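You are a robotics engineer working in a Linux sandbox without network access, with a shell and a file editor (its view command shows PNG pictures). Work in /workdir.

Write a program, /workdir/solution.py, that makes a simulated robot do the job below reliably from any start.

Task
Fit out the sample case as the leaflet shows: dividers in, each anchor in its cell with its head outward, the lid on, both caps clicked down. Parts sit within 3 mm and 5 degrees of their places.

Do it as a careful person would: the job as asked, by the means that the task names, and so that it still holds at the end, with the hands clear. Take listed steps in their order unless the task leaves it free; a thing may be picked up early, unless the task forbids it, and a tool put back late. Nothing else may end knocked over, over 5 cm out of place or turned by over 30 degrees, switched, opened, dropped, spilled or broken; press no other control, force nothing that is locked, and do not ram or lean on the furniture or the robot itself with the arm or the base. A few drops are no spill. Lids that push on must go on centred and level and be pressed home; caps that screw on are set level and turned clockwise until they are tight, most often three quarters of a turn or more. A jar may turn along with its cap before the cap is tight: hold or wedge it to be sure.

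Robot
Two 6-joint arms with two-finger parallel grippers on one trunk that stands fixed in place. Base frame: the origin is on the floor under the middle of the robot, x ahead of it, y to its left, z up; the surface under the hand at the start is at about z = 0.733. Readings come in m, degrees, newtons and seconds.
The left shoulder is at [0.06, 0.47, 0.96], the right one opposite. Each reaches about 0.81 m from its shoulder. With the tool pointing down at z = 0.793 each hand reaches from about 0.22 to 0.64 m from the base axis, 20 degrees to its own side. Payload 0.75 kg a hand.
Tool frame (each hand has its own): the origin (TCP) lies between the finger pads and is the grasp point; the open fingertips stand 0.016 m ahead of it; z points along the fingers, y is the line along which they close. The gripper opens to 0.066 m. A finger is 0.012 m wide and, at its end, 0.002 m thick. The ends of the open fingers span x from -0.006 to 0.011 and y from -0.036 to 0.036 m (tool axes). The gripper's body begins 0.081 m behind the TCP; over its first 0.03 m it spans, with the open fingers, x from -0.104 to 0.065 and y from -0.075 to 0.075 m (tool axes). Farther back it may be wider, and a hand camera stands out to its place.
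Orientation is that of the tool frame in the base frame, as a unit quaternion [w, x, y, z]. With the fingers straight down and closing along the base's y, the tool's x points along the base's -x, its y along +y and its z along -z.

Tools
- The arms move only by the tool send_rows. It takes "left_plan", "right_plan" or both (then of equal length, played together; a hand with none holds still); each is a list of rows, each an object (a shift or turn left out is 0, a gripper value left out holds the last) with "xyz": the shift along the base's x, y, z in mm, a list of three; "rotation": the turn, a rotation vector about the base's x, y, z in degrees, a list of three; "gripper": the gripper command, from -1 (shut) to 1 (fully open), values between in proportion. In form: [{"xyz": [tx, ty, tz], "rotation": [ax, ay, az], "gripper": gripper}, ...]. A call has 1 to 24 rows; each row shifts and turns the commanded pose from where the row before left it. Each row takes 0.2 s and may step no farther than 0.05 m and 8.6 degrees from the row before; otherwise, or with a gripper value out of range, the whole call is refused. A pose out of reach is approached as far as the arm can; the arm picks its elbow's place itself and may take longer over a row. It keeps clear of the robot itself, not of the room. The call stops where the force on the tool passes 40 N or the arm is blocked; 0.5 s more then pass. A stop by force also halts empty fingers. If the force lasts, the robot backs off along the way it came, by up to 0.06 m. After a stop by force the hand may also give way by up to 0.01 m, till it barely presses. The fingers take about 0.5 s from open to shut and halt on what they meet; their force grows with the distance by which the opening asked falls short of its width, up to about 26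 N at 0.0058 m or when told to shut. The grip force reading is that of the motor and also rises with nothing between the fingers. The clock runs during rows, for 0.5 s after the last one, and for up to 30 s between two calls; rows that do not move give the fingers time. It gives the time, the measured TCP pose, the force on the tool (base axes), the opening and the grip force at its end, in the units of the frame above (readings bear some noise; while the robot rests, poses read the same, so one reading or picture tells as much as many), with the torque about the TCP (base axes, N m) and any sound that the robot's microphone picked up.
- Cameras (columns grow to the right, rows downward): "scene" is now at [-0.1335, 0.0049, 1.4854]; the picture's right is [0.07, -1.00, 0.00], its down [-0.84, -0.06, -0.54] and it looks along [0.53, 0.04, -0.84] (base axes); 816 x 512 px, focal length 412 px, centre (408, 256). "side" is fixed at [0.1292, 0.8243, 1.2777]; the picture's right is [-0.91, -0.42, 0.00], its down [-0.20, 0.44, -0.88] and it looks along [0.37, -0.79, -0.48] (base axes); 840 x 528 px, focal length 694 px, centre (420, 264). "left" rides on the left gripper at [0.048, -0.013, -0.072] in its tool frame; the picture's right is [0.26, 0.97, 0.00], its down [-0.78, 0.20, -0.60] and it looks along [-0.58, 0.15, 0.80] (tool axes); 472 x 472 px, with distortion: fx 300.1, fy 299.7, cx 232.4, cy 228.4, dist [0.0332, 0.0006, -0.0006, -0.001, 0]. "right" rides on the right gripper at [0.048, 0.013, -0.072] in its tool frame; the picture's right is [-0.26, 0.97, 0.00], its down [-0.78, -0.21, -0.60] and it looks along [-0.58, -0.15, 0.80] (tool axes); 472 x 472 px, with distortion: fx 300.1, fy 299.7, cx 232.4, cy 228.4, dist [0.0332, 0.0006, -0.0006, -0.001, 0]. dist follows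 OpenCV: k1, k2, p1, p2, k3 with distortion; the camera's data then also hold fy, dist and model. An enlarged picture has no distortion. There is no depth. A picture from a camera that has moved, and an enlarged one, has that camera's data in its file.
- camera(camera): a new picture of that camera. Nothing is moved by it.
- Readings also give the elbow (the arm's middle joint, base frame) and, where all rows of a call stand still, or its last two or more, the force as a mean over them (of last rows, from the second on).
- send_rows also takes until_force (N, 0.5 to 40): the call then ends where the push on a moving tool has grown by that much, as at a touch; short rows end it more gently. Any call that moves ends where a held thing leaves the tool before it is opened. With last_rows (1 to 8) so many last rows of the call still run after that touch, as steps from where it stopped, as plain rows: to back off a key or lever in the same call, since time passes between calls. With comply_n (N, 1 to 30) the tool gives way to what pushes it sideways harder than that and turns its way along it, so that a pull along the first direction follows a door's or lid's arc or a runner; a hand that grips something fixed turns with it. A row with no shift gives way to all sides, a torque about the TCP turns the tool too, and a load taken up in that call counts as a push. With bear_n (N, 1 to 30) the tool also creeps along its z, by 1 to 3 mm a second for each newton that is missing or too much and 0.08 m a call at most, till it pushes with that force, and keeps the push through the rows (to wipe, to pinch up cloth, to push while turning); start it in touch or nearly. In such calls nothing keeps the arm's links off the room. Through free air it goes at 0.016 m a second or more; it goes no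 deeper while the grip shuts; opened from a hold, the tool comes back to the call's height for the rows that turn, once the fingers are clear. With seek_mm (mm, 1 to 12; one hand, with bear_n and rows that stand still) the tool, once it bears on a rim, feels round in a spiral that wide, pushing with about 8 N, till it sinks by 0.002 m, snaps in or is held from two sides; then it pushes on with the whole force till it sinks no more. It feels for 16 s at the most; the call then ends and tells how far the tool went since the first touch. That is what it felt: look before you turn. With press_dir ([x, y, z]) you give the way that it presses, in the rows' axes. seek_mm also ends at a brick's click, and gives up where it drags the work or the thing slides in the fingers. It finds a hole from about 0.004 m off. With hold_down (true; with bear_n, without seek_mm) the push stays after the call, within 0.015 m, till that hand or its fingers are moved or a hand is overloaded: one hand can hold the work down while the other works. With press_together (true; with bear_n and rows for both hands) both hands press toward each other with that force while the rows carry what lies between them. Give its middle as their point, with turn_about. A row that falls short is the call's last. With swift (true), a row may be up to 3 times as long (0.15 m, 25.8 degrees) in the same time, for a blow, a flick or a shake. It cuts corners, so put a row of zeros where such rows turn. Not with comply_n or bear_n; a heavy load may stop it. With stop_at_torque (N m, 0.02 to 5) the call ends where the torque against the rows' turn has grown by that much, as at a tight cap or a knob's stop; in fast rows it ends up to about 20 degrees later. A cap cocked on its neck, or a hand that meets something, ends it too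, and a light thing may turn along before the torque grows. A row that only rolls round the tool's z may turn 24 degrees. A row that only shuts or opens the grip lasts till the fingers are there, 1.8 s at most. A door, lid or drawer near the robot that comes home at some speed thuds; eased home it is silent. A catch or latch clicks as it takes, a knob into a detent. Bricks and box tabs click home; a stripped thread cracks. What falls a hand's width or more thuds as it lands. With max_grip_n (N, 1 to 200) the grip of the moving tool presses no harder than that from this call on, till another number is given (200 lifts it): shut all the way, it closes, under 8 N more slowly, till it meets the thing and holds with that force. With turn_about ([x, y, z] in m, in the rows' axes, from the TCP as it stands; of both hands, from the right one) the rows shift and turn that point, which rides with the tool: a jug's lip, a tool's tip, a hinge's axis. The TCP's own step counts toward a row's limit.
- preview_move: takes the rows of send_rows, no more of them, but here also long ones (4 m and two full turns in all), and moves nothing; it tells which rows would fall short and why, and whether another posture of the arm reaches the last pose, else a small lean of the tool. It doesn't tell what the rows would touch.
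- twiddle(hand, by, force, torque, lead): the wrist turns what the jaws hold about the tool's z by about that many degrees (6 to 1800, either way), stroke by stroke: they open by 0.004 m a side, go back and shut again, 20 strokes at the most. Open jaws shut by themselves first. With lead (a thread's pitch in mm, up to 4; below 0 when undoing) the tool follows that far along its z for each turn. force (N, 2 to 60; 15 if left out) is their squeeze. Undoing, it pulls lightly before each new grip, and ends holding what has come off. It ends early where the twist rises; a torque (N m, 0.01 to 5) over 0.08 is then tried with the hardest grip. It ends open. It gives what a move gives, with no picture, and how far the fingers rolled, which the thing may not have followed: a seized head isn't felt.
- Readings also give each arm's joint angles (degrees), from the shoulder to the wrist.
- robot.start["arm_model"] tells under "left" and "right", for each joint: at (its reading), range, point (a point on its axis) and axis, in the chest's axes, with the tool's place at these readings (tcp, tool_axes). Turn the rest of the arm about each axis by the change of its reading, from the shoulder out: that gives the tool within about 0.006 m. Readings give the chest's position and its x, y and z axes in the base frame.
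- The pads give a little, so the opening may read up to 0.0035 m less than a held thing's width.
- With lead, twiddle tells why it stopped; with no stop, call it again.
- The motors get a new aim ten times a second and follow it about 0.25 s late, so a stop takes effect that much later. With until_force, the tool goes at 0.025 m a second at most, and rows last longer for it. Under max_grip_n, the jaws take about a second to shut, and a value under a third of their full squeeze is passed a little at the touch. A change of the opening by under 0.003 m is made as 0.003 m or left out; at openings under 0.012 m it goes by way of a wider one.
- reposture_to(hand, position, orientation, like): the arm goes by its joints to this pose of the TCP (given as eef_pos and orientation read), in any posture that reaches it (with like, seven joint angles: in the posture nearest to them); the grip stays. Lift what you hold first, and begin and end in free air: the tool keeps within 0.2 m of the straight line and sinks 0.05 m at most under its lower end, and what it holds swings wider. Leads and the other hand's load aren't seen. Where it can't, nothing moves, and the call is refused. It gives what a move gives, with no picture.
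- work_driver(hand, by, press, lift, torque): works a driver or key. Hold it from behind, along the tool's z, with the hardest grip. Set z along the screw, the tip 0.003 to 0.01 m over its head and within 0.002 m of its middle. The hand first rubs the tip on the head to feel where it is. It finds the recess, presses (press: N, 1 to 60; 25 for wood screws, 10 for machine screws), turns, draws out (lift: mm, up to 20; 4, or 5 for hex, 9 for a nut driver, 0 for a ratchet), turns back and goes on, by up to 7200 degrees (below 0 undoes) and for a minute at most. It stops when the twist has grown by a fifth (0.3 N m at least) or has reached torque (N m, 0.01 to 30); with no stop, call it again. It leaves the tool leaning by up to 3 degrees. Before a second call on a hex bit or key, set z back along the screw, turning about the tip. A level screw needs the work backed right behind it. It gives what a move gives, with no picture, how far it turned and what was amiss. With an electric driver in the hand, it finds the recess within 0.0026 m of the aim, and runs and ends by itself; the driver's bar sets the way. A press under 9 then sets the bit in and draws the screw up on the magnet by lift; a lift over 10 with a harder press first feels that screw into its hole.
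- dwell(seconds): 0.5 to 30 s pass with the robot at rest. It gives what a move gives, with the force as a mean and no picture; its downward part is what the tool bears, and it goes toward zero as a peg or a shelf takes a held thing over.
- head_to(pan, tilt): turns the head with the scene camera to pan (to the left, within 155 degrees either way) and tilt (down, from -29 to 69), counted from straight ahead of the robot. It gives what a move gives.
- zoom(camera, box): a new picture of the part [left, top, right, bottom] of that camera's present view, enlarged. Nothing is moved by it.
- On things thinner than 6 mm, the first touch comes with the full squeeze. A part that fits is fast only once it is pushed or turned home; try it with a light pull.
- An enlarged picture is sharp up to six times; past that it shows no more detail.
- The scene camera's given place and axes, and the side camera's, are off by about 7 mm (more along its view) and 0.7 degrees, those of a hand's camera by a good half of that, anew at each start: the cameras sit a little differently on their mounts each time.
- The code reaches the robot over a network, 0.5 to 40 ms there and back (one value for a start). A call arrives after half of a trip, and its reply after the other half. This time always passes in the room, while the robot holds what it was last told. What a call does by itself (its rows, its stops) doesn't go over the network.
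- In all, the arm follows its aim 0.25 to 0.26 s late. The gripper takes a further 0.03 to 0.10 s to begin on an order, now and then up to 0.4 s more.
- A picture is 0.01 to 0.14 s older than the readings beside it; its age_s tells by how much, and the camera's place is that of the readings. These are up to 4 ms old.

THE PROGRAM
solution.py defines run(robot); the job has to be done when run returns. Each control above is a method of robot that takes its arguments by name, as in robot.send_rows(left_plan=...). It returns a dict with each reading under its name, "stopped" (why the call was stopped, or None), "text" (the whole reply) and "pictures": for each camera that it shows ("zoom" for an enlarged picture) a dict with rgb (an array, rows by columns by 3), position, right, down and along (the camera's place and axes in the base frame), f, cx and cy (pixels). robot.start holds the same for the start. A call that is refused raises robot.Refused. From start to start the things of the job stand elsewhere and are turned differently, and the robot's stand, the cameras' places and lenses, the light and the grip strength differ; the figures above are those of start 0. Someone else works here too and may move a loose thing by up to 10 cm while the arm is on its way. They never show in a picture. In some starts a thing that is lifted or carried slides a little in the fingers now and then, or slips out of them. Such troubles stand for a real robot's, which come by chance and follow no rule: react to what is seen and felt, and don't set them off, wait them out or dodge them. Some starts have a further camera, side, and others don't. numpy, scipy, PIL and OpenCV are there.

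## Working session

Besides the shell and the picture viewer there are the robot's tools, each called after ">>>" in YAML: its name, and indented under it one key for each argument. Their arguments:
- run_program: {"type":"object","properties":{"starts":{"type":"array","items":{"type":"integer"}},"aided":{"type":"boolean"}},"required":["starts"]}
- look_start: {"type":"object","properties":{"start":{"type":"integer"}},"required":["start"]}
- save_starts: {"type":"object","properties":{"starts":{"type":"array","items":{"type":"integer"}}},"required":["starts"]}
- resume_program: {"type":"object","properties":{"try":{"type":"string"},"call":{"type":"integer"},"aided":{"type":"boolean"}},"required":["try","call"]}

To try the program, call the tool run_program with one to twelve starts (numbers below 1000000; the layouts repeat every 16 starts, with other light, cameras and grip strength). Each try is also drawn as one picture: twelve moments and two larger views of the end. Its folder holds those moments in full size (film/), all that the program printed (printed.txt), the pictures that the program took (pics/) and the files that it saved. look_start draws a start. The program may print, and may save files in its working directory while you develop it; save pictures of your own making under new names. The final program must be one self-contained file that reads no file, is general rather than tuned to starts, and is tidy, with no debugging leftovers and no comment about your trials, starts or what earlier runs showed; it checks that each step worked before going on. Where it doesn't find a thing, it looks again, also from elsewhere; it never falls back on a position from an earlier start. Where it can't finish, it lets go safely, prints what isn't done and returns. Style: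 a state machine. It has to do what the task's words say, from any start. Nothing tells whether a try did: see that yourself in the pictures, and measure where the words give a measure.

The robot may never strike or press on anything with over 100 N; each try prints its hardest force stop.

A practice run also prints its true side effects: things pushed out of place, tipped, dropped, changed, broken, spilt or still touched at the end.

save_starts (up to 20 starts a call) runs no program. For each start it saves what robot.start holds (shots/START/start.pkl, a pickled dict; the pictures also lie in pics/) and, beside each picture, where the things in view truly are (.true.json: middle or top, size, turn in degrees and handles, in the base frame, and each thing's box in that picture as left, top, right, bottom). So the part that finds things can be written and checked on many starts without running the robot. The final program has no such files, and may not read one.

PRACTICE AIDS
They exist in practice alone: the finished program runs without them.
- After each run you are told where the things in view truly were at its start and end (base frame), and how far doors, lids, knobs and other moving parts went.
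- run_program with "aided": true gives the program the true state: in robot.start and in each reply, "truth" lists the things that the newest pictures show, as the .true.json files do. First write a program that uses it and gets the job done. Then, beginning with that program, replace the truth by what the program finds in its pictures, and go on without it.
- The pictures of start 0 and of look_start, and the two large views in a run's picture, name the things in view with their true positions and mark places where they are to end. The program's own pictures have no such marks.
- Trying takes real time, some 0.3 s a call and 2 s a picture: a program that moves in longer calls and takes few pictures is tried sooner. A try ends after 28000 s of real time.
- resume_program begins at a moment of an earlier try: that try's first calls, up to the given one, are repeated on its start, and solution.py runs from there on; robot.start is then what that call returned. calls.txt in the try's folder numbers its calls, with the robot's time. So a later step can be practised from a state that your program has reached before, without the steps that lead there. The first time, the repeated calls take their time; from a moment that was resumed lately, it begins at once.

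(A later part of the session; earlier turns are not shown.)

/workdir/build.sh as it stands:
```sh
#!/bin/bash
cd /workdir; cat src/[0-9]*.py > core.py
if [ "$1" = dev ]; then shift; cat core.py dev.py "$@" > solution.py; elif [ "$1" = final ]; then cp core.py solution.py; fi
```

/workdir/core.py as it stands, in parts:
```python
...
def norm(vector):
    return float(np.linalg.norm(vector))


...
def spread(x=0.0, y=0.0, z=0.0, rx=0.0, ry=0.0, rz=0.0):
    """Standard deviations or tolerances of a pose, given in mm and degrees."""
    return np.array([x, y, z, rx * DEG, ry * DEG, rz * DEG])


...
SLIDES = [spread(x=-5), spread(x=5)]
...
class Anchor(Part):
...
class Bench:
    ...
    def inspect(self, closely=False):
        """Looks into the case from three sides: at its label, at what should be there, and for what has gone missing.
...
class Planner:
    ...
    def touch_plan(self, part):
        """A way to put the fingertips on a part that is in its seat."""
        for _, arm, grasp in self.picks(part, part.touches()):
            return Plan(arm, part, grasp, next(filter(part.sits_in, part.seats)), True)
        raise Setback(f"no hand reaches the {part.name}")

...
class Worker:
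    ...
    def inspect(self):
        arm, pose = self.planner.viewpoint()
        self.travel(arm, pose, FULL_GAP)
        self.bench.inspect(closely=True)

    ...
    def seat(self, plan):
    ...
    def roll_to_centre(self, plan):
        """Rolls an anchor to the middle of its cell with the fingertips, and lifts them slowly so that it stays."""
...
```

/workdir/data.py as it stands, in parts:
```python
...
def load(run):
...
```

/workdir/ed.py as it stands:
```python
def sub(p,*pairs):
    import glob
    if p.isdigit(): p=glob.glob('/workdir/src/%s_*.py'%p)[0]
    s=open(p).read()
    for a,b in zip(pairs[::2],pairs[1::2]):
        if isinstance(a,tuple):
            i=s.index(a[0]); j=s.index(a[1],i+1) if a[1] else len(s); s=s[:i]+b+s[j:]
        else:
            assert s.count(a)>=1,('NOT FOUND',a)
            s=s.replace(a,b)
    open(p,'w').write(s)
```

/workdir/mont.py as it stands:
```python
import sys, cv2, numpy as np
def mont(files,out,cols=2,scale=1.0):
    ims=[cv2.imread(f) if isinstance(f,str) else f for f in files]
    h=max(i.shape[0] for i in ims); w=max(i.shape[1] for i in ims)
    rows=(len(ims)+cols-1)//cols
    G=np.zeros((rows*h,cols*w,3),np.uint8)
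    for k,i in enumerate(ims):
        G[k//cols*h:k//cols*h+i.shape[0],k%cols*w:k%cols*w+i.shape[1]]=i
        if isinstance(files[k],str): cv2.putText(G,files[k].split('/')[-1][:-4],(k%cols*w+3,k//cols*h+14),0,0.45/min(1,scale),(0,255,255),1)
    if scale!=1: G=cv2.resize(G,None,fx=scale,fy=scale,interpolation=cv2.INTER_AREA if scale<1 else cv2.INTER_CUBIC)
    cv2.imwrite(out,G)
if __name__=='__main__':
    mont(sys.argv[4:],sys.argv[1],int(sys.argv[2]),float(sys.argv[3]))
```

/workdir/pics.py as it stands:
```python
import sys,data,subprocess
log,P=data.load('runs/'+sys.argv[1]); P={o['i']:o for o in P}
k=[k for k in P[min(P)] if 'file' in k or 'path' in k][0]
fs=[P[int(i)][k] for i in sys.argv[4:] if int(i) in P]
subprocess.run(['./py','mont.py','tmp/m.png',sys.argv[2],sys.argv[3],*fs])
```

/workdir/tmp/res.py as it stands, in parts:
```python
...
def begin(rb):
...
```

```bash
cd /workdir && grep -h "^Setback\|^Giving" runs/025*/printed.txt runs/034*/printed.txt | cut -c1-90 | sort | uniq -c | sort -rn; awk '$1>=790 && $1<=850' runs/034_start125/printed.txt | cut -c1-170; grep -c . runs/034_start125/calls.txt; sed -n 815,824p runs/034_start125/calls.txt | cut -c1-200
```

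```text
     14 Setback: send_rows was refused: 1.3515151515151516 is not a number from -1 to 1.
      6 Setback: the cross divider does not go in.
      2 Setback: the right hand has not got hold of the first cap.
      2 Setback: the right hand does not come free.
      2 Setback: the lid is not where it was.
      2 Setback: the left arm stopped: stopped in row 2 (left hand): the force on the tool passed 
      1 Setback: the silver dome anchor is not where it was.
      1 Setback: the second cap is not where it was.
      1 Setback: the right arm stopped: out of reach.
      1 Setback: the left arm stopped: out of reach.
      1 Setback: the left arm can't take the pose for the gold hook anchor.
      1 Setback: the first cap is not where it was.
      1 Setback: the case is not where it was.
      1 Giving up: could not get past the setbacks with the lid.
      1 Giving up: could not find the silver dome anchor.
 790 1084   go [616. 255.  46.] miss [ 0.6 -0.6  2.   0.  -0.1  0.2]
 792 1084 look l silver stud anchor 0.87 0.87 0.00 0.87 0.98 0.00 dh [ 0.1  0.2  0.2 -0.   0.   0. ]
 793 1086   go [616. 255.  22.] miss [ 0.1 -0.6  1.4 -0.1 -0.1 -0.4]
 794 1088   go [616. 255.  22.] miss [ 0.3 -0.2  1.1  0.1  0.1  0.1]
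 795 1089   go [616. 255.  22.] miss [ 0.4 -0.6  1.1  0.   0.   0.1]
 796 1091   go [616. 255.  22.] miss [-0.4  0.8 -0.6  0.1  0.1 -0.1]
 798 1091 look l silver stud anchor 0.89 0.86 0.00 0.89 0.97 0.00 dh [-0.5 -0.1 -0.1 -0.1 -0.  -0. ]
 799 1092   gap 0 -> 13.5 27.7
 800 1094   go [615. 256.  46.] miss [-1.8  0.9 -6.3  0.2  0.5 -0.1]
 801 1096   go [613. 257. 110.] miss [-2.1  0.6 -6.3  0.3  0.6  0.1]
 803 1106   go [332. -23. 114.] miss [ 1.8 -0.8  4.2  0.2  0.7 -0. ]
 806 1106 look l silver stud anchor 0.96 0.87 0.91 0.90 0.83 0.85 dh [-0.3 -1.5  0.1  0.3 -0.2  0.1] grip [-0.3 -1.3 -0.1 -0.5 -0.4 -0.4]
 807 1111   go [331. -23.  70.] miss [ 0.5  0.2  2.6  0.2  0.1 -0.1]
 810 1111 look l silver stud anchor 0.93 0.88 0.91 0.81 0.96 1.00 dh [ 0.4 -0.3 -0.2 -0.   0.1 -0. ] grip [-0.3 -1.5 -0.1 -0.5  0.2  0. ]
 813 1111 look l silver stud anchor 0.93 0.88 0.92 0.82 0.98 1.00 dh [ 0.  0. -0. -0.  0.  0.] grip [-0.3 -1.6 -0.1 -0.5  0.1  0.1]
 814 1119   go [331. -23.  39.] miss [ 0.5  1.1  0.8 -0.1  0.2 -0.1]
 815 1120   go [331. -23.  39.] miss [0.2 1.1 0.  0.2 0.1 0.2]
 816 1121   go [331. -23.  39.] miss [0.6 0.3 0.  0.2 0.1 0.1]
 819 1121 look l silver stud anchor 0.90 0.87 0.92 0.95 0.95 0.90 dh [-0.4  0.1  0.1 -0.  -0.   0.1] grip [-0.3 -1.6 -0.1 -0.5  0.   0.2]
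 820 1124    STOPPED stopped in row 2 (left hand): the force on the tool passed its limit at 40 N (the readings are from after the stop); the commanded pose is now the me
 821 1127   go [331. -24.  75.] miss [ 2.8 -5.3 11.9 -1.2 -0.6  0.1]
 823 1137   go [290. 520. 300.] miss [ 3.1 -4.5 12.2  1.1  1.3  0.1]
 832 1137 INSPECT x [-0.4  0.5 -0.1  0.2  0.4 -0.3  0.1 -0.3 -0.6] y [ 3.9  2.   1.  -0.2  1.1 -0.  -0.2 -1.5  3.7] not seated ['silver countersunk anchor', 'lid', 'first
 832 1137    TRUE x [ 0.   0.  -0.5 -0.5 -0.5 -0.  -0.  -0.5 -0.5] y [ 4.  2.  1.  0.  2.  0.  0. -2.  4.]
 832 1137 SURVEY missing [] case [367.  26.] -91 True -90.0
 832 1137 SEAT silver countersunk anchor left [3. 0.] roll -0
 833 1146   go [293. 517. 312.] miss [-1.1 -1.8  4.4  0.4 -0.4  0. ]
 835 1155   go [439. 392.  54.] miss [ 0.7  0.5 -0.3  0.1  0.  -0.2]
 837 1155 look l silver countersunk anchor 0.95 0.88 0.00 0.95 0.82 0.00 dh [ 0.2  0.5  0.  -0.  -0.  -0.1]
 838 1158   go [440. 392.  22.] miss [-0.2 -0.1 -0.4  0.4 -0.1 -0.2]
 840 1158 look l silver countersunk anchor 0.94 0.83 0.00 0.94 0.70 0.00 dh [-0.1  0.1 -0.5 -0.   0.  -0. ]
 841 1160   gap 0 -> 13.5 27.5
 842 1162   go [439. 391.  45.] miss [-0.5 -0.4 -0.9 -0.1  0.1  0.1]
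 843 1164   go [438. 390. 111.] miss [ 0.2 -0.7 -0.5 -0.2  0.  -0.1]
 844 1168   go [294. -23. 110.] miss [ 0.5  1.  -1.2  0.1 -0.1  0.2]
 847 1168 look l silver countersunk anchor 0.77 0.93 0.87 0.90 0.88 0.96 dh [-0.1 -0.6  0.6  0.1  0.   0.1] grip [ 0.5  0.5 -0.1  0.3  0.1 -0.1]
 848 1172   go [295. -23.  68.] miss [-0.4  0.5  0.   0.1 -0.1  0.5]
1498
815 1119.9 s send_rows
816 1121.3 s send_rows
817 1121.3 s zoom
818 1121.3 s zoom
819 1121.5 s zoom
820 1124.4 s send_rows
821 1126.6 s send_rows
822 1132.0 s send_rows
823 1137.4 s send_rows
824 1137.4 s zoom
```

```bash
cd /workdir && grep -H "STOPPED" runs/025*/printed.txt | cut -c1-100; ./py -c "
import pickle,numpy as np,glob
log=pickle.load(open('runs/034_start125/log.pkl','rb'))
for i in (807,814,815,816,820,821):
    n,k,o=log[i]; print(i,k if i==820 else '',o['left_eef_pos'],o['left_force'],o['left_finger_gap'],o['left_finger_force'],o['left_joint angles'])
print(log[820][2]['stopped'])
for d in sorted(glob.glob('runs/034*')):
    log=pickle.load(open(d+'/log.pkl','rb'))
    F=sorted(((round(np.linalg.norm(o[s+'_force'])),i,s[0]) for i,(n,k,o) in enumerate(log) if 'left_force' in o for s in('left','right')),reverse=True)[:7]; print(d[-3:],F)
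"; grep "SEAT silver stud" runs/034_start125/printed.txt; ./py pics.py 034_start125 3 0.9 817 818 819
```

```text
runs/025_start120/printed.txt: 532  675    STOPPED stopped in row 2 (left hand): the force on the to
807  [0.3384, -0.019, 0.8012] [0.7, -0.6, 2.2] 0.0135 28.2 [59.8, 50.4, 0.0, 60.0, 1.7, 65.9, 144.0]
814  [0.3377, -0.0178, 0.7688] [2.0, -1.7, 1.1] 0.0135 27.5 [59.9, 53.3, 0.0, 60.9, 1.5, 62.4, 144.6]
815  [0.3374, -0.0178, 0.768] [-7.4, 12.1, 1.0] 0.0135 28.4 [59.9, 53.4, 0.0, 60.9, 1.4, 62.4, 145.1]
816  [0.3378, -0.0186, 0.768] [-6.7, 13.8, 2.0] 0.0135 28.1 [60.0, 53.6, 0.0, 60.5, 1.3, 62.6, 145.1]
820 {'left_plan': [{'gripper': -0.493939393939394}, {}]} [0.3376, -0.0196, 0.7687] [4.3, -5.3, 0.7] 0.0211 0.0 [60.0, 53.6, 0.0, 60.4, 1.3, 62.6, 145.2]
821  [0.3404, -0.0251, 0.8156] [0.2, 0.3, -5.8] 0.0215 0.0 [60.1, 49.6, 0.0, 58.7, 1.3, 66.8, 145.3]
stopped in row 2 (left hand): the force on the tool passed its limit at 40 N (the readings are from after the stop); the commanded pose is now the measured one
124 [(22, 1102, 'l'), (22, 914, 'r'), (21, 935, 'r'), (21, 934, 'r'), (21, 886, 'l'), (20, 939, 'r'), (20, 929, 'r')]
125 [(21, 802, 'l'), (19, 724, 'l'), (19, 669, 'l'), (19, 334, 'r'), (19, 324, 'r'), (19, 141, 'l'), (18, 1486, 'l')]
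126 [(25, 837, 'l'), (22, 1063, 'r'), (22, 692, 'l'), (22, 358, 'r'), (22, 357, 'r'), (22, 347, 'r'), (21, 1060, 'r')]
127 [(27, 1190, 'r'), (25, 620, 'l'), (25, 619, 'l'), (25, 618, 'l'), (24, 1189, 'r'), (23, 606, 'l'), (23, 184, 'r')]
128 [(24, 1327, 'r'), (24, 1326, 'r'), (24, 1323, 'r'), (22, 1382, 'l'), (22, 1375, 'l'), (22, 613, 'l'), (21, 1386, 'l')]
129 [(23, 288, 'r'), (21, 1352, 'r'), (20, 1349, 'r'), (20, 427, 'r'), (20, 418, 'r'), (20, 287, 'r'), (19, 1243, 'r')]
130 [(24, 723, 'l'), (21, 1175, 'r'), (21, 1167, 'r'), (21, 959, 'l'), (21, 717, 'l'), (21, 414, 'r'), (20, 1349, 'l')]
131 [(22, 250, 'r'), (21, 393, 'r'), (21, 260, 'r'), (20, 892, 'l'), (20, 868, 'l'), (20, 713, 'l'), (20, 583, 'l')]
132 [(26, 660, 'l'), (23, 554, 'l'), (22, 1127, 'l'), (22, 661, 'l'), (22, 619, 'l'), (21, 930, 'r'), (21, 826, 'l')]
133 [(24, 891, 'l'), (21, 1329, 'l'), (20, 1250, 'r'), (20, 1182, 'l'), (20, 1181, 'l'), (20, 803, 'l'), (20, 794, 'l')]
134 [(20, 772, 'l'), (20, 343, 'r'), (19, 705, 'l'), (19, 210, 'r'), (18, 1087, 'r'), (18, 756, 'l'), (18, 711, 'l')]
135 [(25, 679, 'l'), (23, 1150, 'l'), (23, 1010, 'r'), (23, 282, 'r'), (21, 439, 'r'), (20, 680, 'l'), (20, 401, 'r')]
 784 1067 SEAT silver stud anchor left [ 4. 15.] roll -0
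```

View /workdir/tmp/m.png

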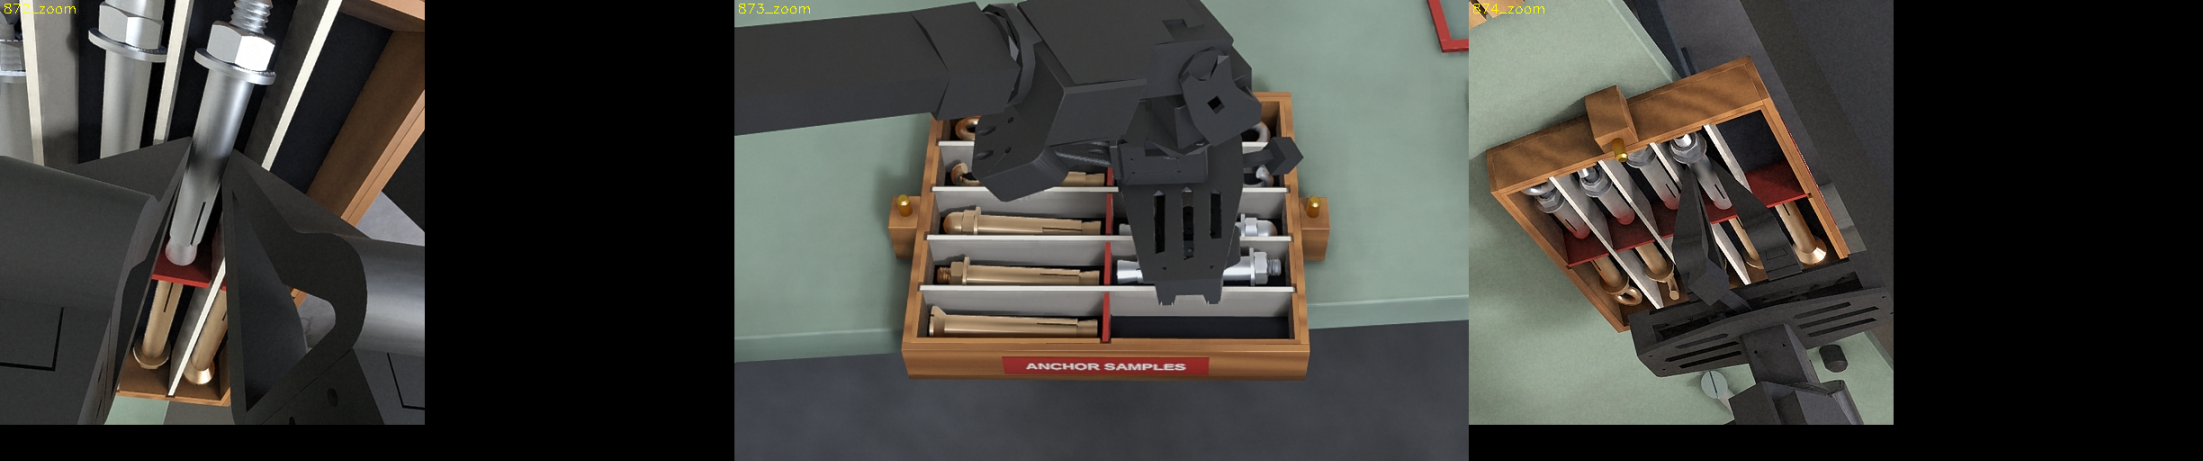

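```bash
cd /workdir && ./py -c "
import pickle,numpy as np,glob,collections
R=[]
for d in sorted(glob.glob('runs/034*')):
    log=pickle.load(open(d+'/log.pkl','rb')); last=None
    for i,(n,k,o) in enumerate(log):
        for s in('left','right'):
            p=k.get(s+'_plan')
            if p and len(p)==2 and -0.52<p[0].get('gripper',9)<-0.47: R.append((round(33*(p[0]['gripper']+1),1),round(o[s+'_finger_gap']*1000,1),round(o['time']-last['time'],1),o[s+'_finger_force'],int(d[-3:]),i))
        if 'left_force' in o: last=o
R=np.array(R); print(len(R),np.histogram(R[:,1],np.arange(14,23,.5)))
T={}
for d in sorted(glob.glob('runs/034*')): T[int(d[-3:])]={int(l.split()[0]):float(l.split()[1]) for l in open(d+'/calls.txt') if l[0].isdigit()}
dt=np.array([T[int(r[4])][int(r[5])]-T[int(r[4])][int(r[5])-1] for r in R]); print(np.histogram(dt,np.arange(1,5,.25))); print(np.histogram(R[:,3]))
"
```

```text
161 (array([  0,   0,   0,  21, 123,  16,   0,   0,   0,   0,   0,   0,   0,
         0,   1,   0,   0]), array([14. , 14.5, 15. , 15.5, 16. , 16.5, 17. , 17.5, 18. , 18.5, 19. ,
       19.5, 20. , 20.5, 21. , 21.5, 22. , 22.5]))
(array([ 0,  0,  0,  0,  5,  8, 23, 40, 38, 32, 10,  1,  2,  0,  0]), array([1.  , 1.25, 1.5 , 1.75, 2.  , 2.25, 2.5 , 2.75, 3.  , 3.25, 3.5 ,
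       3.75, 4.  , 4.25, 4.5 , 4.75]))
(array([70,  0,  0, 81,  0,  0,  9,  0,  0,  1]), array([0.  , 0.03, 0.06, 0.09, 0.12, 0.15, 0.18, 0.21, 0.24, 0.27, 0.3 ]))
```

```bash
cd /workdir && cat > tmp/t50.py <<'E'
import sys,glob,re,numpy as np
for d in sorted(sum((glob.glob(f'runs/{r}*') for r in sys.argv[1:]),[])):
    seen=set(); out=[]
    for l in open(d+'/printed.txt'):
        m=re.match(r' *(\d+) +\d+ look . (\D+) .* grip \[(.*)\]',l)
        if m:
            g=np.array(m[3].split(),float)
            if (np.abs(g[:3]).max()>3 or np.abs(g[3:]).max()>4) and m[2] not in seen: seen.add(m[2]); out.append(f'{m[1]} {m[2]} {g.tolist()}')
    if out: print(d[5:],*out,sep=' | ')
E
./py tmp/t50.py 022 024 025 034; grep -B8 -A3 "silver dome anchor is not" runs/025*/printed.txt | cut -c1-210
```

```text
022_start0 | 1390 first cap [1.1, -1.8, -1.8, 0.5, -4.7, 0.0]
022_start3 | 133 second cap [0.6, -0.7, -2.3, -0.5, -5.8, 0.0] | 1407 first cap [1.3, 0.0, -2.5, 0.2, -6.6, 0.1]
022_start5 | 214 cross divider [-4.0, -0.3, 0.6, -0.6, -0.1, -0.0]
022_start7 | 125 silver dome anchor [0.0, -0.1, 4.0, -0.2, 0.1, 0.2] | 165 second cap [0.6, -0.1, -1.2, 0.6, -4.4, -0.0]
024_start1 | 1517 first cap [0.5, 0.5, -1.6, -0.0, -6.7, -0.1] | 1601 second cap [0.4, -1.6, -2.0, 0.2, -4.7, -0.0]
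024_start11 | 648 silver eye anchor [-0.9, -0.6, 0.8, 2.4, -6.1, 1.4] | 1648 first cap [0.4, 0.7, -0.1, 0.3, -6.9, -0.1] | 1749 second cap [0.9, -0.5, -1.0, -0.7, -4.1, 0.0]
024_start3 | 268 cross divider [-0.2, -0.3, -0.7, -0.3, -5.6, -0.1] | 295 long divider [1.7, -1.3, 1.4, -1.1, 13.9, -0.0]
024_start4 | 665 silver eye anchor [-0.1, -0.5, -3.3, -3.0, -1.5, -0.1]
024_start6 | 82 first cap [1.0, 0.3, -1.8, 0.4, -5.0, 0.0]
024_start7 | 1314 first cap [0.9, 1.0, -1.3, -1.0, -4.5, -0.0] | 1377 second cap [1.3, -0.7, -2.6, 0.9, -7.1, 0.1]
024_start9 | 1528 second cap [1.4, -0.3, -2.2, 1.2, -7.2, 0.1]
025_start113 | 101 first cap [0.4, 0.1, -0.7, -0.0, 24.8, 0.2]
025_start114 | 355 cross divider [-0.2, -1.0, 0.4, -0.3, -4.3, -0.6] | 585 gold eye anchor [-0.7, 0.6, 1.2, 0.5, -4.5, 0.2]
025_start115 | 1366 second cap [-0.3, -0.1, 0.2, 0.0, -6.1, 0.0]
025_start116 | 261 cross divider [2.4, 1.3, 3.5, 1.2, 0.3, -0.4] | 1308 long divider [0.2, -0.9, 3.6, 1.4, 2.3, -1.4]
025_start117 | 1262 first cap [0.5, -0.3, -0.5, -0.0, 6.9, -0.1]
025_start118 | 152 second cap [-0.0, -0.1, -0.4, 0.0, 14.9, -0.1]
025_start120 | 334 long divider [0.5, -0.7, 0.3, 0.8, -5.4, -0.2] | 772 silver stud anchor [-0.2, 0.2, 3.3, 0.1, -1.1, -0.1] | 1258 lid [-1.7, -0.1, 4.4, 0.8, 0.7, -0.4]
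025_start121 | 1415 first cap [1.6, 0.6, -1.3, -0.1, 4.7, 0.0]
025_start122 | 256 long divider [-4.5, -0.8, 1.9, 0.7, -2.0, 0.7]
025_start123 | 1328 first cap [0.5, 1.1, -0.6, 0.0, 4.1, 0.0] | 1413 second cap [0.2, 0.4, -1.0, 0.0, -4.2, -0.0]
034_start124 | 1134 second cap [1.2, -0.6, -1.3, 0.0, -4.1, 0.0]
034_start125 | 1389 first cap [1.1, 0.6, -1.2, -0.2, -4.3, -0.0]
034_start126 | 100 silver dome anchor [-0.3, -0.6, 3.6, -0.2, -0.6, -0.2] | 308 long divider [-1.7, -0.5, 9.9, 0.7, -7.1, -0.0] | 943 lid [-1.5, -0.5, 3.5, 0.1, 0.3, -0.2]
034_start128 | 678 gold countersunk anchor [0.7, -0.5, 3.3, -0.2, 1.4, -0.2] | 1523 second cap [0.1, -0.1, -0.4, -0.1, -4.1, 0.0]
034_start129 | 1401 second cap [0.7, -0.1, -1.3, 0.0, -4.1, 0.0]
034_start130 | 1317 second cap [0.5, -0.5, -0.6, 0.1, -4.2, 0.0]
034_start131 | 1251 second cap [0.3, 0.1, -0.9, -0.1, -4.1, 0.0]
034_start132 | 273 cross divider [-0.2, 0.1, 0.5, -0.5, -4.2, -0.3] | 940 lid [-4.5, -0.3, 5.7, -0.7, -0.2, -0.3]
034_start133 | 146 first cap [-1.2, 0.1, 0.3, 0.0, -14.7, -0.1]
034_start134 | 1148 first cap [0.2, 0.3, -0.9, -0.0, -5.4, -0.1]
034_start135 | 552 gold eye anchor [0.4, -0.3, -0.0, 0.4, 4.3, -0.3] | 1098 first cap [0.8, 0.1, -0.8, -0.1, -5.7, -0.0]
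runs/025_start122/printed.txt- 976 1359   go [330. 400. 150.] miss [-0.3 -0.6 -2.3  0.3  0.4 -0.1]
runs/025_start122/printed.txt- 977 1359 SEARCH left missing ['silver dome anchor']
runs/025_start122/printed.txt- 978 1361   go [330. 399. 148.] miss [-0.1  0.1  0.   0.1 -0.  -0. ]
runs/025_start122/printed.txt- 979 1364   go [330. 240. 150.] miss [ 1.4  0.1 -0.4  0.2 -0.3  0.1]
runs/025_start122/printed.txt- 980 1364 SEARCH left missing []
runs/025_start122/printed.txt- 980 1364 SEAT silver dome anchor left [13.  0.] roll -0
runs/025_start122/printed.txt- 981 1366   go [332. 240. 150.] miss [ 1.4 -0.  -0.3  0.  -0.1  0.1]
runs/025_start122/printed.txt- 982 1372   go [276. 381.  53.] miss [-2.6  1.1 -2.4  0.2  0.3 -0.1]
runs/025_start122/printed.txt:Setback: the silver dome anchor is not where it was.
runs/025_start122/printed.txt- 985 1374   go [273. 382.  86.] miss [ 0.5 -0.8  2.4 -0.3 -0.1  0. ]
runs/025_start122/printed.txt- 986 1377   go [290. 520. 300.] miss [-0.  -1.3  2.7  0.1 -0.4 -0. ]
runs/025_start122/printed.txt- 995 1377 INSPECT x [-0.2  0.2 -0.1 -0.4 -0.5  0.6  0.1] y [ 0.3 -2.4  1.4 -1.7  0.8 -2.4  3.2] not seated ['silver dome anchor', 'silver stud anchor', 'silver countersunk anchor',
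```

```bash
cd /workdir && cat > tmp/e1.py <<'E'
from ed import sub
sub('80','''                free[arm.grip] = spread(1, 0.3, 1, 0.5, 1, 0.3)
''','''                free[arm.grip], free[part] = spread(1, 0.3, 1, 0.5, 1, 0.3), part.twist
''')
sub('70','''    play is how far a look may correct its pose, strays are the ways in which it may have shifted unseen, and
    perches those in which it may have stuck over its seat.
''','''    play is how far a look may correct its pose, and twist how far it may have rolled between the fingers.
    strays are the ways in which it may have shifted unseen, and perches those in which it may have stuck over its seat.
''','play, strays, perches = spread(0.5, 0.5, rz=0.5), SLIDES, []','play, twist, strays, perches = spread(0.5, 0.5, rz=0.5), spread(), SLIDES, []',
'''        self.play = spread(0.5, 0.5, rx=0 if self.round else 1, rz=0.5)
''','''        self.play, self.twist = spread(0.5, 0.5, rx=0 if self.round else 1, rz=0.5), spread(rx=4 * self.lopsided)
''')
E
./py tmp/e1.py; ./build.sh dev tmp/common.py; ./py -m pyflakes core.py 2>&1 | head; cat mock.py | head -30; rm -rf tmp/src_040; cp -r src tmp/src_040; df -h . | tail -1; du -sh runs
```

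```text
python3.13: No module named pyflakes
"""kinematic stand-in for the robot (no contact physics): python3 mock.py LAYOUT ; output in tmp/mock<LAYOUT>/"""
import pickle, sys, os, numpy as np, cv2
import core as C; from core import *
import data, viz
class Mock:
    class Refused(Exception): pass
    def __init__(s,n):
        s.rng=np.random.default_rng(n); n%=16; s.start=st=pickle.load(open(f'/workdir/shots/{n}/start.pkl','rb')); L,s.table,cam=pickle.load(open('/workdir/tmp/layouts.pkl','rb'))[n]
        log,P=data.load(f'/workdir/runs/00{7+n//8}_start{n}'); s.full=P[0]['pic']; B,s.z0=viz.truth_bodies(P[0]['truth']); s.cam=cam; s.t=0; s.on_move=None
        s.b=b=Bench(type('L',(),dict(act=lambda *a,**k:0,picture=lambda *a:st['pictures']['scene']))(),[]); T={x.name:x.pose for x in B}
        for p in b.parts: p.pose=L.get(p.name,T.get(p.name)); p.found=True; p.parent=None
        if np.cos(yaw_of(b.case.pose)-yaw_of(T['wooden sample case']))<0: b.case.pose=b.case.pose@HALF_TURN
        s.extra=[Body('pl',platform_shape(),shift(z=-s.z0)),Body('label',Shape([(RED,box((-60,60),(-96.7,-96),(8,28)))]),parent=b.case)]
        s.A={}
        class Lk: robot=s; readings=st
        for side in ('left','right'):
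            d=Drive(Lk,side); e=s.rng.normal(size=15)*Calibration.PRIOR*.9; e[6:12]=[0,0,733-s.z0,0,0,0]
            m=inverse(d.pose())@given_pose(st['pictures'][side])
            s.A[side]=dict(d=d,q=d.joints(),cmd=d.command,true=d.chain.adjusted(e),gap=66.,want=66.,held=None,m=m,mt=m@shift(*s.rng.normal(size=3)*3),hand=Body('h',palm_shape()))
            s.A[side]['hand'].pose=s.A[side]['true'].forward(d.joints())[0]
    def read(s,stopped=None,text=''):
        r=dict(time=s.t,stopped=stopped,text=text,pictures={})
        for k,a in s.A.items():
            P=a['d'].chain.forward(a['q'])[0]; w=wrist_of(P); sh=a['d'].chain.shoulder
            r.update({k+'_eef_pos':P[:3,3]/1000,k+'_orientation':np.roll(Rotation.from_matrix(P[:3,:3]).as_quat(),1),k+'_joint angles':np.insert(a['q']/DEG,2,0),k+'_finger_gap':a['gap']/1000,k+'_finger_force':20,k+'_force':np.zeros(3),k+'_elbow':((w+sh)/2+UP*np.sqrt(max(0,303**2-norm(w-sh)**2/4)))/1000})
        return r
    def head_to(s,**k): return s.read()
    def dwell(s,seconds): s.t+=seconds; return s.read()
    def release(s,a):
        p=a['held']; a['held']=None; W=p.world(); c=s.b.case; L=inverse(c.world())@W; flat=shift(*W[:2,3])@turn(z=yaw_of(W))
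/dev/vda        252G   17G   65G  21% /
16G	runs
```

```bash
cd /workdir && (timeout 560 ./py mock.py 3 > tmp/mock.txt 2>&1; tail -12 tmp/mock.txt | cut -c1-200; grep -a "Setback\|CRASH" tmp/mock.txt | head); cat > tmp/x1.py <<'E'

def main(rb):
    begin(rb); B.inspect(closely=True); real=Anchor.off_centre
    for k in (1,8,0,4,6):
        a=J.part=B.anchors[k]
        for push in (5,-5):
            Anchor.off_centre=lambda s: real(s)+[0,push]
            W.roll_to_centre(P.touch_plan(a))
            Anchor.off_centre=real
            W.roll_to_centre(P.touch_plan(a))
    W.inspect()
E
./build.sh dev tmp/common.py tmp/res.py tmp/x1.py
```

```text
MOCK hit right case
MOCK hit right lid
MOCK hit right first cap
MOCK hit right lid
MOCK hit right first cap
MOCK hit right lid
MOCK hit right first cap
 930  937   pressed 29 None [ 341.61 -105.78   33.13] [[344.5, -122.7, 746.9], [353.8, -112.4, 769.3], [353.8, -112.4, 769.3]] [0. 0. 0.]
 931  939   go [ 342. -106.   63.] miss [-0.1 -0.1 -0.1 -0.   0.  -0. ]
 934  939 look r first cap 0.96 0.93 0.89 1.00 1.00 1.00 dh [-0. -0.  0. -0. -0. -0.]
 934  939 CLICKED first cap right None [ 0.1 -0.   0.   0.1 -0.   0. ]
 936  947   go [ 290. -520.  300.]
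```

>>> resume_program:
  try: "034_start128"
  call: 915
  aided: true

```text
start 128: the program ran to its end; ended at 1952 s after 509 calls; force stops 0; side effects: none; picture: runs/040_start128/film.png
truly, at the start (base frame, m): wooden sample case middle [0.49, -0.068, 0.749], turned -92.0 degrees; red cross divider middle [0.301, -0.331, 0.747], turned -108.0 degrees; white long divider middle [0.326, -0.339, 0.747], turned -108.0 degrees; white long divider middle [0.35, -0.347, 0.747], turned -108.0 degrees; white long divider middle [0.375, -0.355, 0.747], turned -108.0 degrees; white long divider middle [0.4, -0.363, 0.747], turned -108.0 degrees; gold countersunk anchor middle [0.51, 0.314, 0.733], turned 81.0 degrees; gold stud anchor middle [0.335, 0.171, 0.734], turned 117.0 degrees; gold dome anchor middle [0.705, 0.206, 0.734], turned -52.0 degrees; gold hook anchor middle [0.431, 0.142, 0.735], turned 107.0 degrees; gold eye anchor middle [0.298, 0.288, 0.735], turned 82.0 degrees; silver countersunk anchor middle [0.401, 0.326, 0.733], turned -91.0 degrees; silver stud anchor middle [0.6, 0.149, 0.734], turned 95.0 degrees; silver dome anchor middle [0.299, 0.05, 0.734], turned -111.0 degrees; silver hook anchor middle [0.503, 0.166, 0.735], turned -87.0 degrees; silver eye anchor middle [0.45, 0.301, 0.735], turned 87.0 degrees
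truly, at the end (base frame, m): wooden sample case middle [0.359, 0.042, 0.749], turned -92.0 degrees; red cross divider middle [0.359, 0.042, 0.744], turned -2.0 degrees; white long divider middle [0.305, 0.044, 0.744], turned -92.0 degrees; white long divider middle [0.341, 0.043, 0.744], turned -92.0 degrees; white long divider middle [0.377, 0.041, 0.744], turned -92.0 degrees; white long divider middle [0.413, 0.04, 0.744], turned -92.0 degrees; gold countersunk anchor middle [0.289, 0.099, 0.74], turned 89.0 degrees; gold stud anchor middle [0.325, 0.098, 0.74], turned 104.0 degrees; gold dome anchor middle [0.363, 0.097, 0.74], turned 41.0 degrees; gold hook anchor middle [0.397, 0.095, 0.741], turned -2.0 degrees; gold eye anchor middle [0.432, 0.095, 0.741], turned 89.0 degrees; silver countersunk anchor middle [0.285, -0.011, 0.74], turned -92.0 degrees; silver stud anchor middle [0.321, -0.014, 0.74], turned -9.0 degrees; silver dome anchor middle [0.353, -0.013, 0.74], turned -10.0 degrees; silver hook anchor middle [0.394, -0.015, 0.74], turned 179.0 degrees; silver eye anchor middle [0.429, -0.017, 0.741], turned -124.0 degrees
```

```bash
cd /workdir && grep -a "ROLLED\|INSPECT\|TRUE\|Setback\|CRASH\|END" runs/040_start128/printed.txt | cut -c1-190
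```

```text
   7 1211 INSPECT x [-0.5  0.7 -0.1  0.1 -0.4  0.1  0.4 -0.5  0.5 -0.3] y [ 3.1 -0.5  2.1  0.1  0.4  0.3  0.6 -2.8 -2.2  0.1] not seated ['lid', 'first cap', 'second cap']
   7 1211    TRUE x [-0.6  0.8  0.4  0.7 -0.   1.5  0.8 -0.4  0.9  0.1] y [ 3.1 -0.9  2.1  0.1  0.   0.  -0.  -3.1 -2.1 -0.1]
  29 1250 ROLLED gold hook anchor left 3.5 [0.7 4.5] [ 0.8 -0.9  0.7] -> [0.6 0.8] [ 0.9 -3.9  0.7]
  58 1287 ROLLED gold hook anchor left 3.5 [ 0.6 -4.2] [ 0.9 -3.9  0.7] -> [0.  0.3] [ 0.7  0.1 -0.3]
  79 1314 ROLLED gold hook anchor left 3.5 [ 0.  -4.7] [ 0.7  0.1 -0.3] -> [ 0.1 -0.9] [0.6 4.1 0.7]
 104 1354 ROLLED gold hook anchor left 3.5 [0.1 4.1] [0.6 4.1 0.7] -> [0.1 0.2] [ 0.7  0.1 -0.3]
 134 1403 ROLLED silver stud anchor right 3.5 [0.4 2.8] [ 0.9 -2.1 -0.1] -> [0.4 0.8] [ 0.9 -4.1 -0.1]
 164 1457 ROLLED silver stud anchor left 3.5 [ 0.4 -4.2] [ 0.9 -4.1 -0.1] -> [0.8 0. ] [ 0.8 -0.1 -0.1]
 188 1488 ROLLED silver stud anchor left 3.5 [ 0.8 -5. ] [ 0.8 -0.1 -0.1] -> [ 1.5 -1.3] [ 1.7  4.  -0.1]
 212 1519 ROLLED silver stud anchor left 3.5 [1.5 3.7] [ 1.7  4.  -0.1] -> [ 1.6 -0.2] [ 1.8 -0.  -0.1]
 236 1552 ROLLED gold eye anchor left 3.5 [-0.9  7.8] [-0.6  3.1 -0.1] -> [-0.9  0.7] [-0.3 -4.9 -0.1]
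 260 1583 ROLLED gold eye anchor left 3.5 [-0.9 -4.3] [-0.3 -4.9 -0.1] -> [-0.9  0.2] [-0.5  0.1 -0.1]
 285 1615 ROLLED gold eye anchor left 3.5 [-0.9 -4.8] [-0.5  0.1 -0.1] -> [-1.  -0.9] [-0.6  4.1 -0.1]
 308 1644 ROLLED gold eye anchor left 3.5 [-1.   4.1] [-0.6  4.1 -0.1] -> [-1.2 -0.6] [-0.5 -0.9 -0.1]
 329 1671 ROLLED gold countersunk anchor left 3.5 [-0.3  5.4] [-0.   0.   0.4] -> [-0.7  0.6] [ 0.1 -4.  -0.6]
 353 1707 ROLLED gold countersunk anchor left 3.5 [-0.7 -4.4] [ 0.1 -4.  -0.6] -> [-0.5  0.9] [-0.1  1.  -0.6]
 381 1743 ROLLED gold countersunk anchor left 3.5 [-0.5 -4.1] [-0.1  1.  -0.6] -> [ 0.2 -0.7] [0.8 4.1 0.4]
 402 1770 ROLLED gold countersunk anchor left 3.5 [0.2 4.3] [0.8 4.1 0.4] -> [0.6 0.3] [ 1.   0.1 -0.6]
 426 1807 ROLLED silver hook anchor left 3.5 [0.3 5.3] [1.8 0.  0.7] -> [0.2 0.6] [ 0.9 -4.  -0.3]
 448 1836 ROLLED silver hook anchor left 3.5 [ 0.2 -4.4] [ 0.9 -4.  -0.3] -> [0.3 1.2] [ 0.7  1.  -0.3]
 473 1884 ROLLED silver hook anchor right 3.5 [ 0.3 -3.8] [ 0.7  1.  -0.3] -> [-0.3 -4. ] [ 0.7  1.  -0.3]
 503 1938 ROLLED silver hook anchor left 3.5 [-0.3  1. ] [ 0.7  1.  -0.3] -> [-0.1  0.9] [ 0.7  1.  -0.3]
 509 1950 INSPECT x [-0.8  0.4 -0.1  0.1  0.6  0.2 -0.1 -0.6  1.6 -0.4] y [-0.3  0.3  1.9  0.   0.4  0.2  1.  -4.3 -0.3  0.2] not seated ['lid', 'first cap', 'second cap']
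 509 1950    TRUE x [-0.5  0.7  0.4  0.7  1.   1.5  0.7 -0.3  1.8  0.1] y [-0.9  0.1  2.1  0.1  0.1  0.   1.  -4.1 -0.  -0.1]
 509 1950 END wall 978 cpu 276
```

```bash
cd /workdir; ./build.sh dev tmp/common.py; rm -rf tmp/src_041; mv tmp/src_040 tmp/src_041; diff -r src tmp/src_041 && echo same
```

```text
same
```

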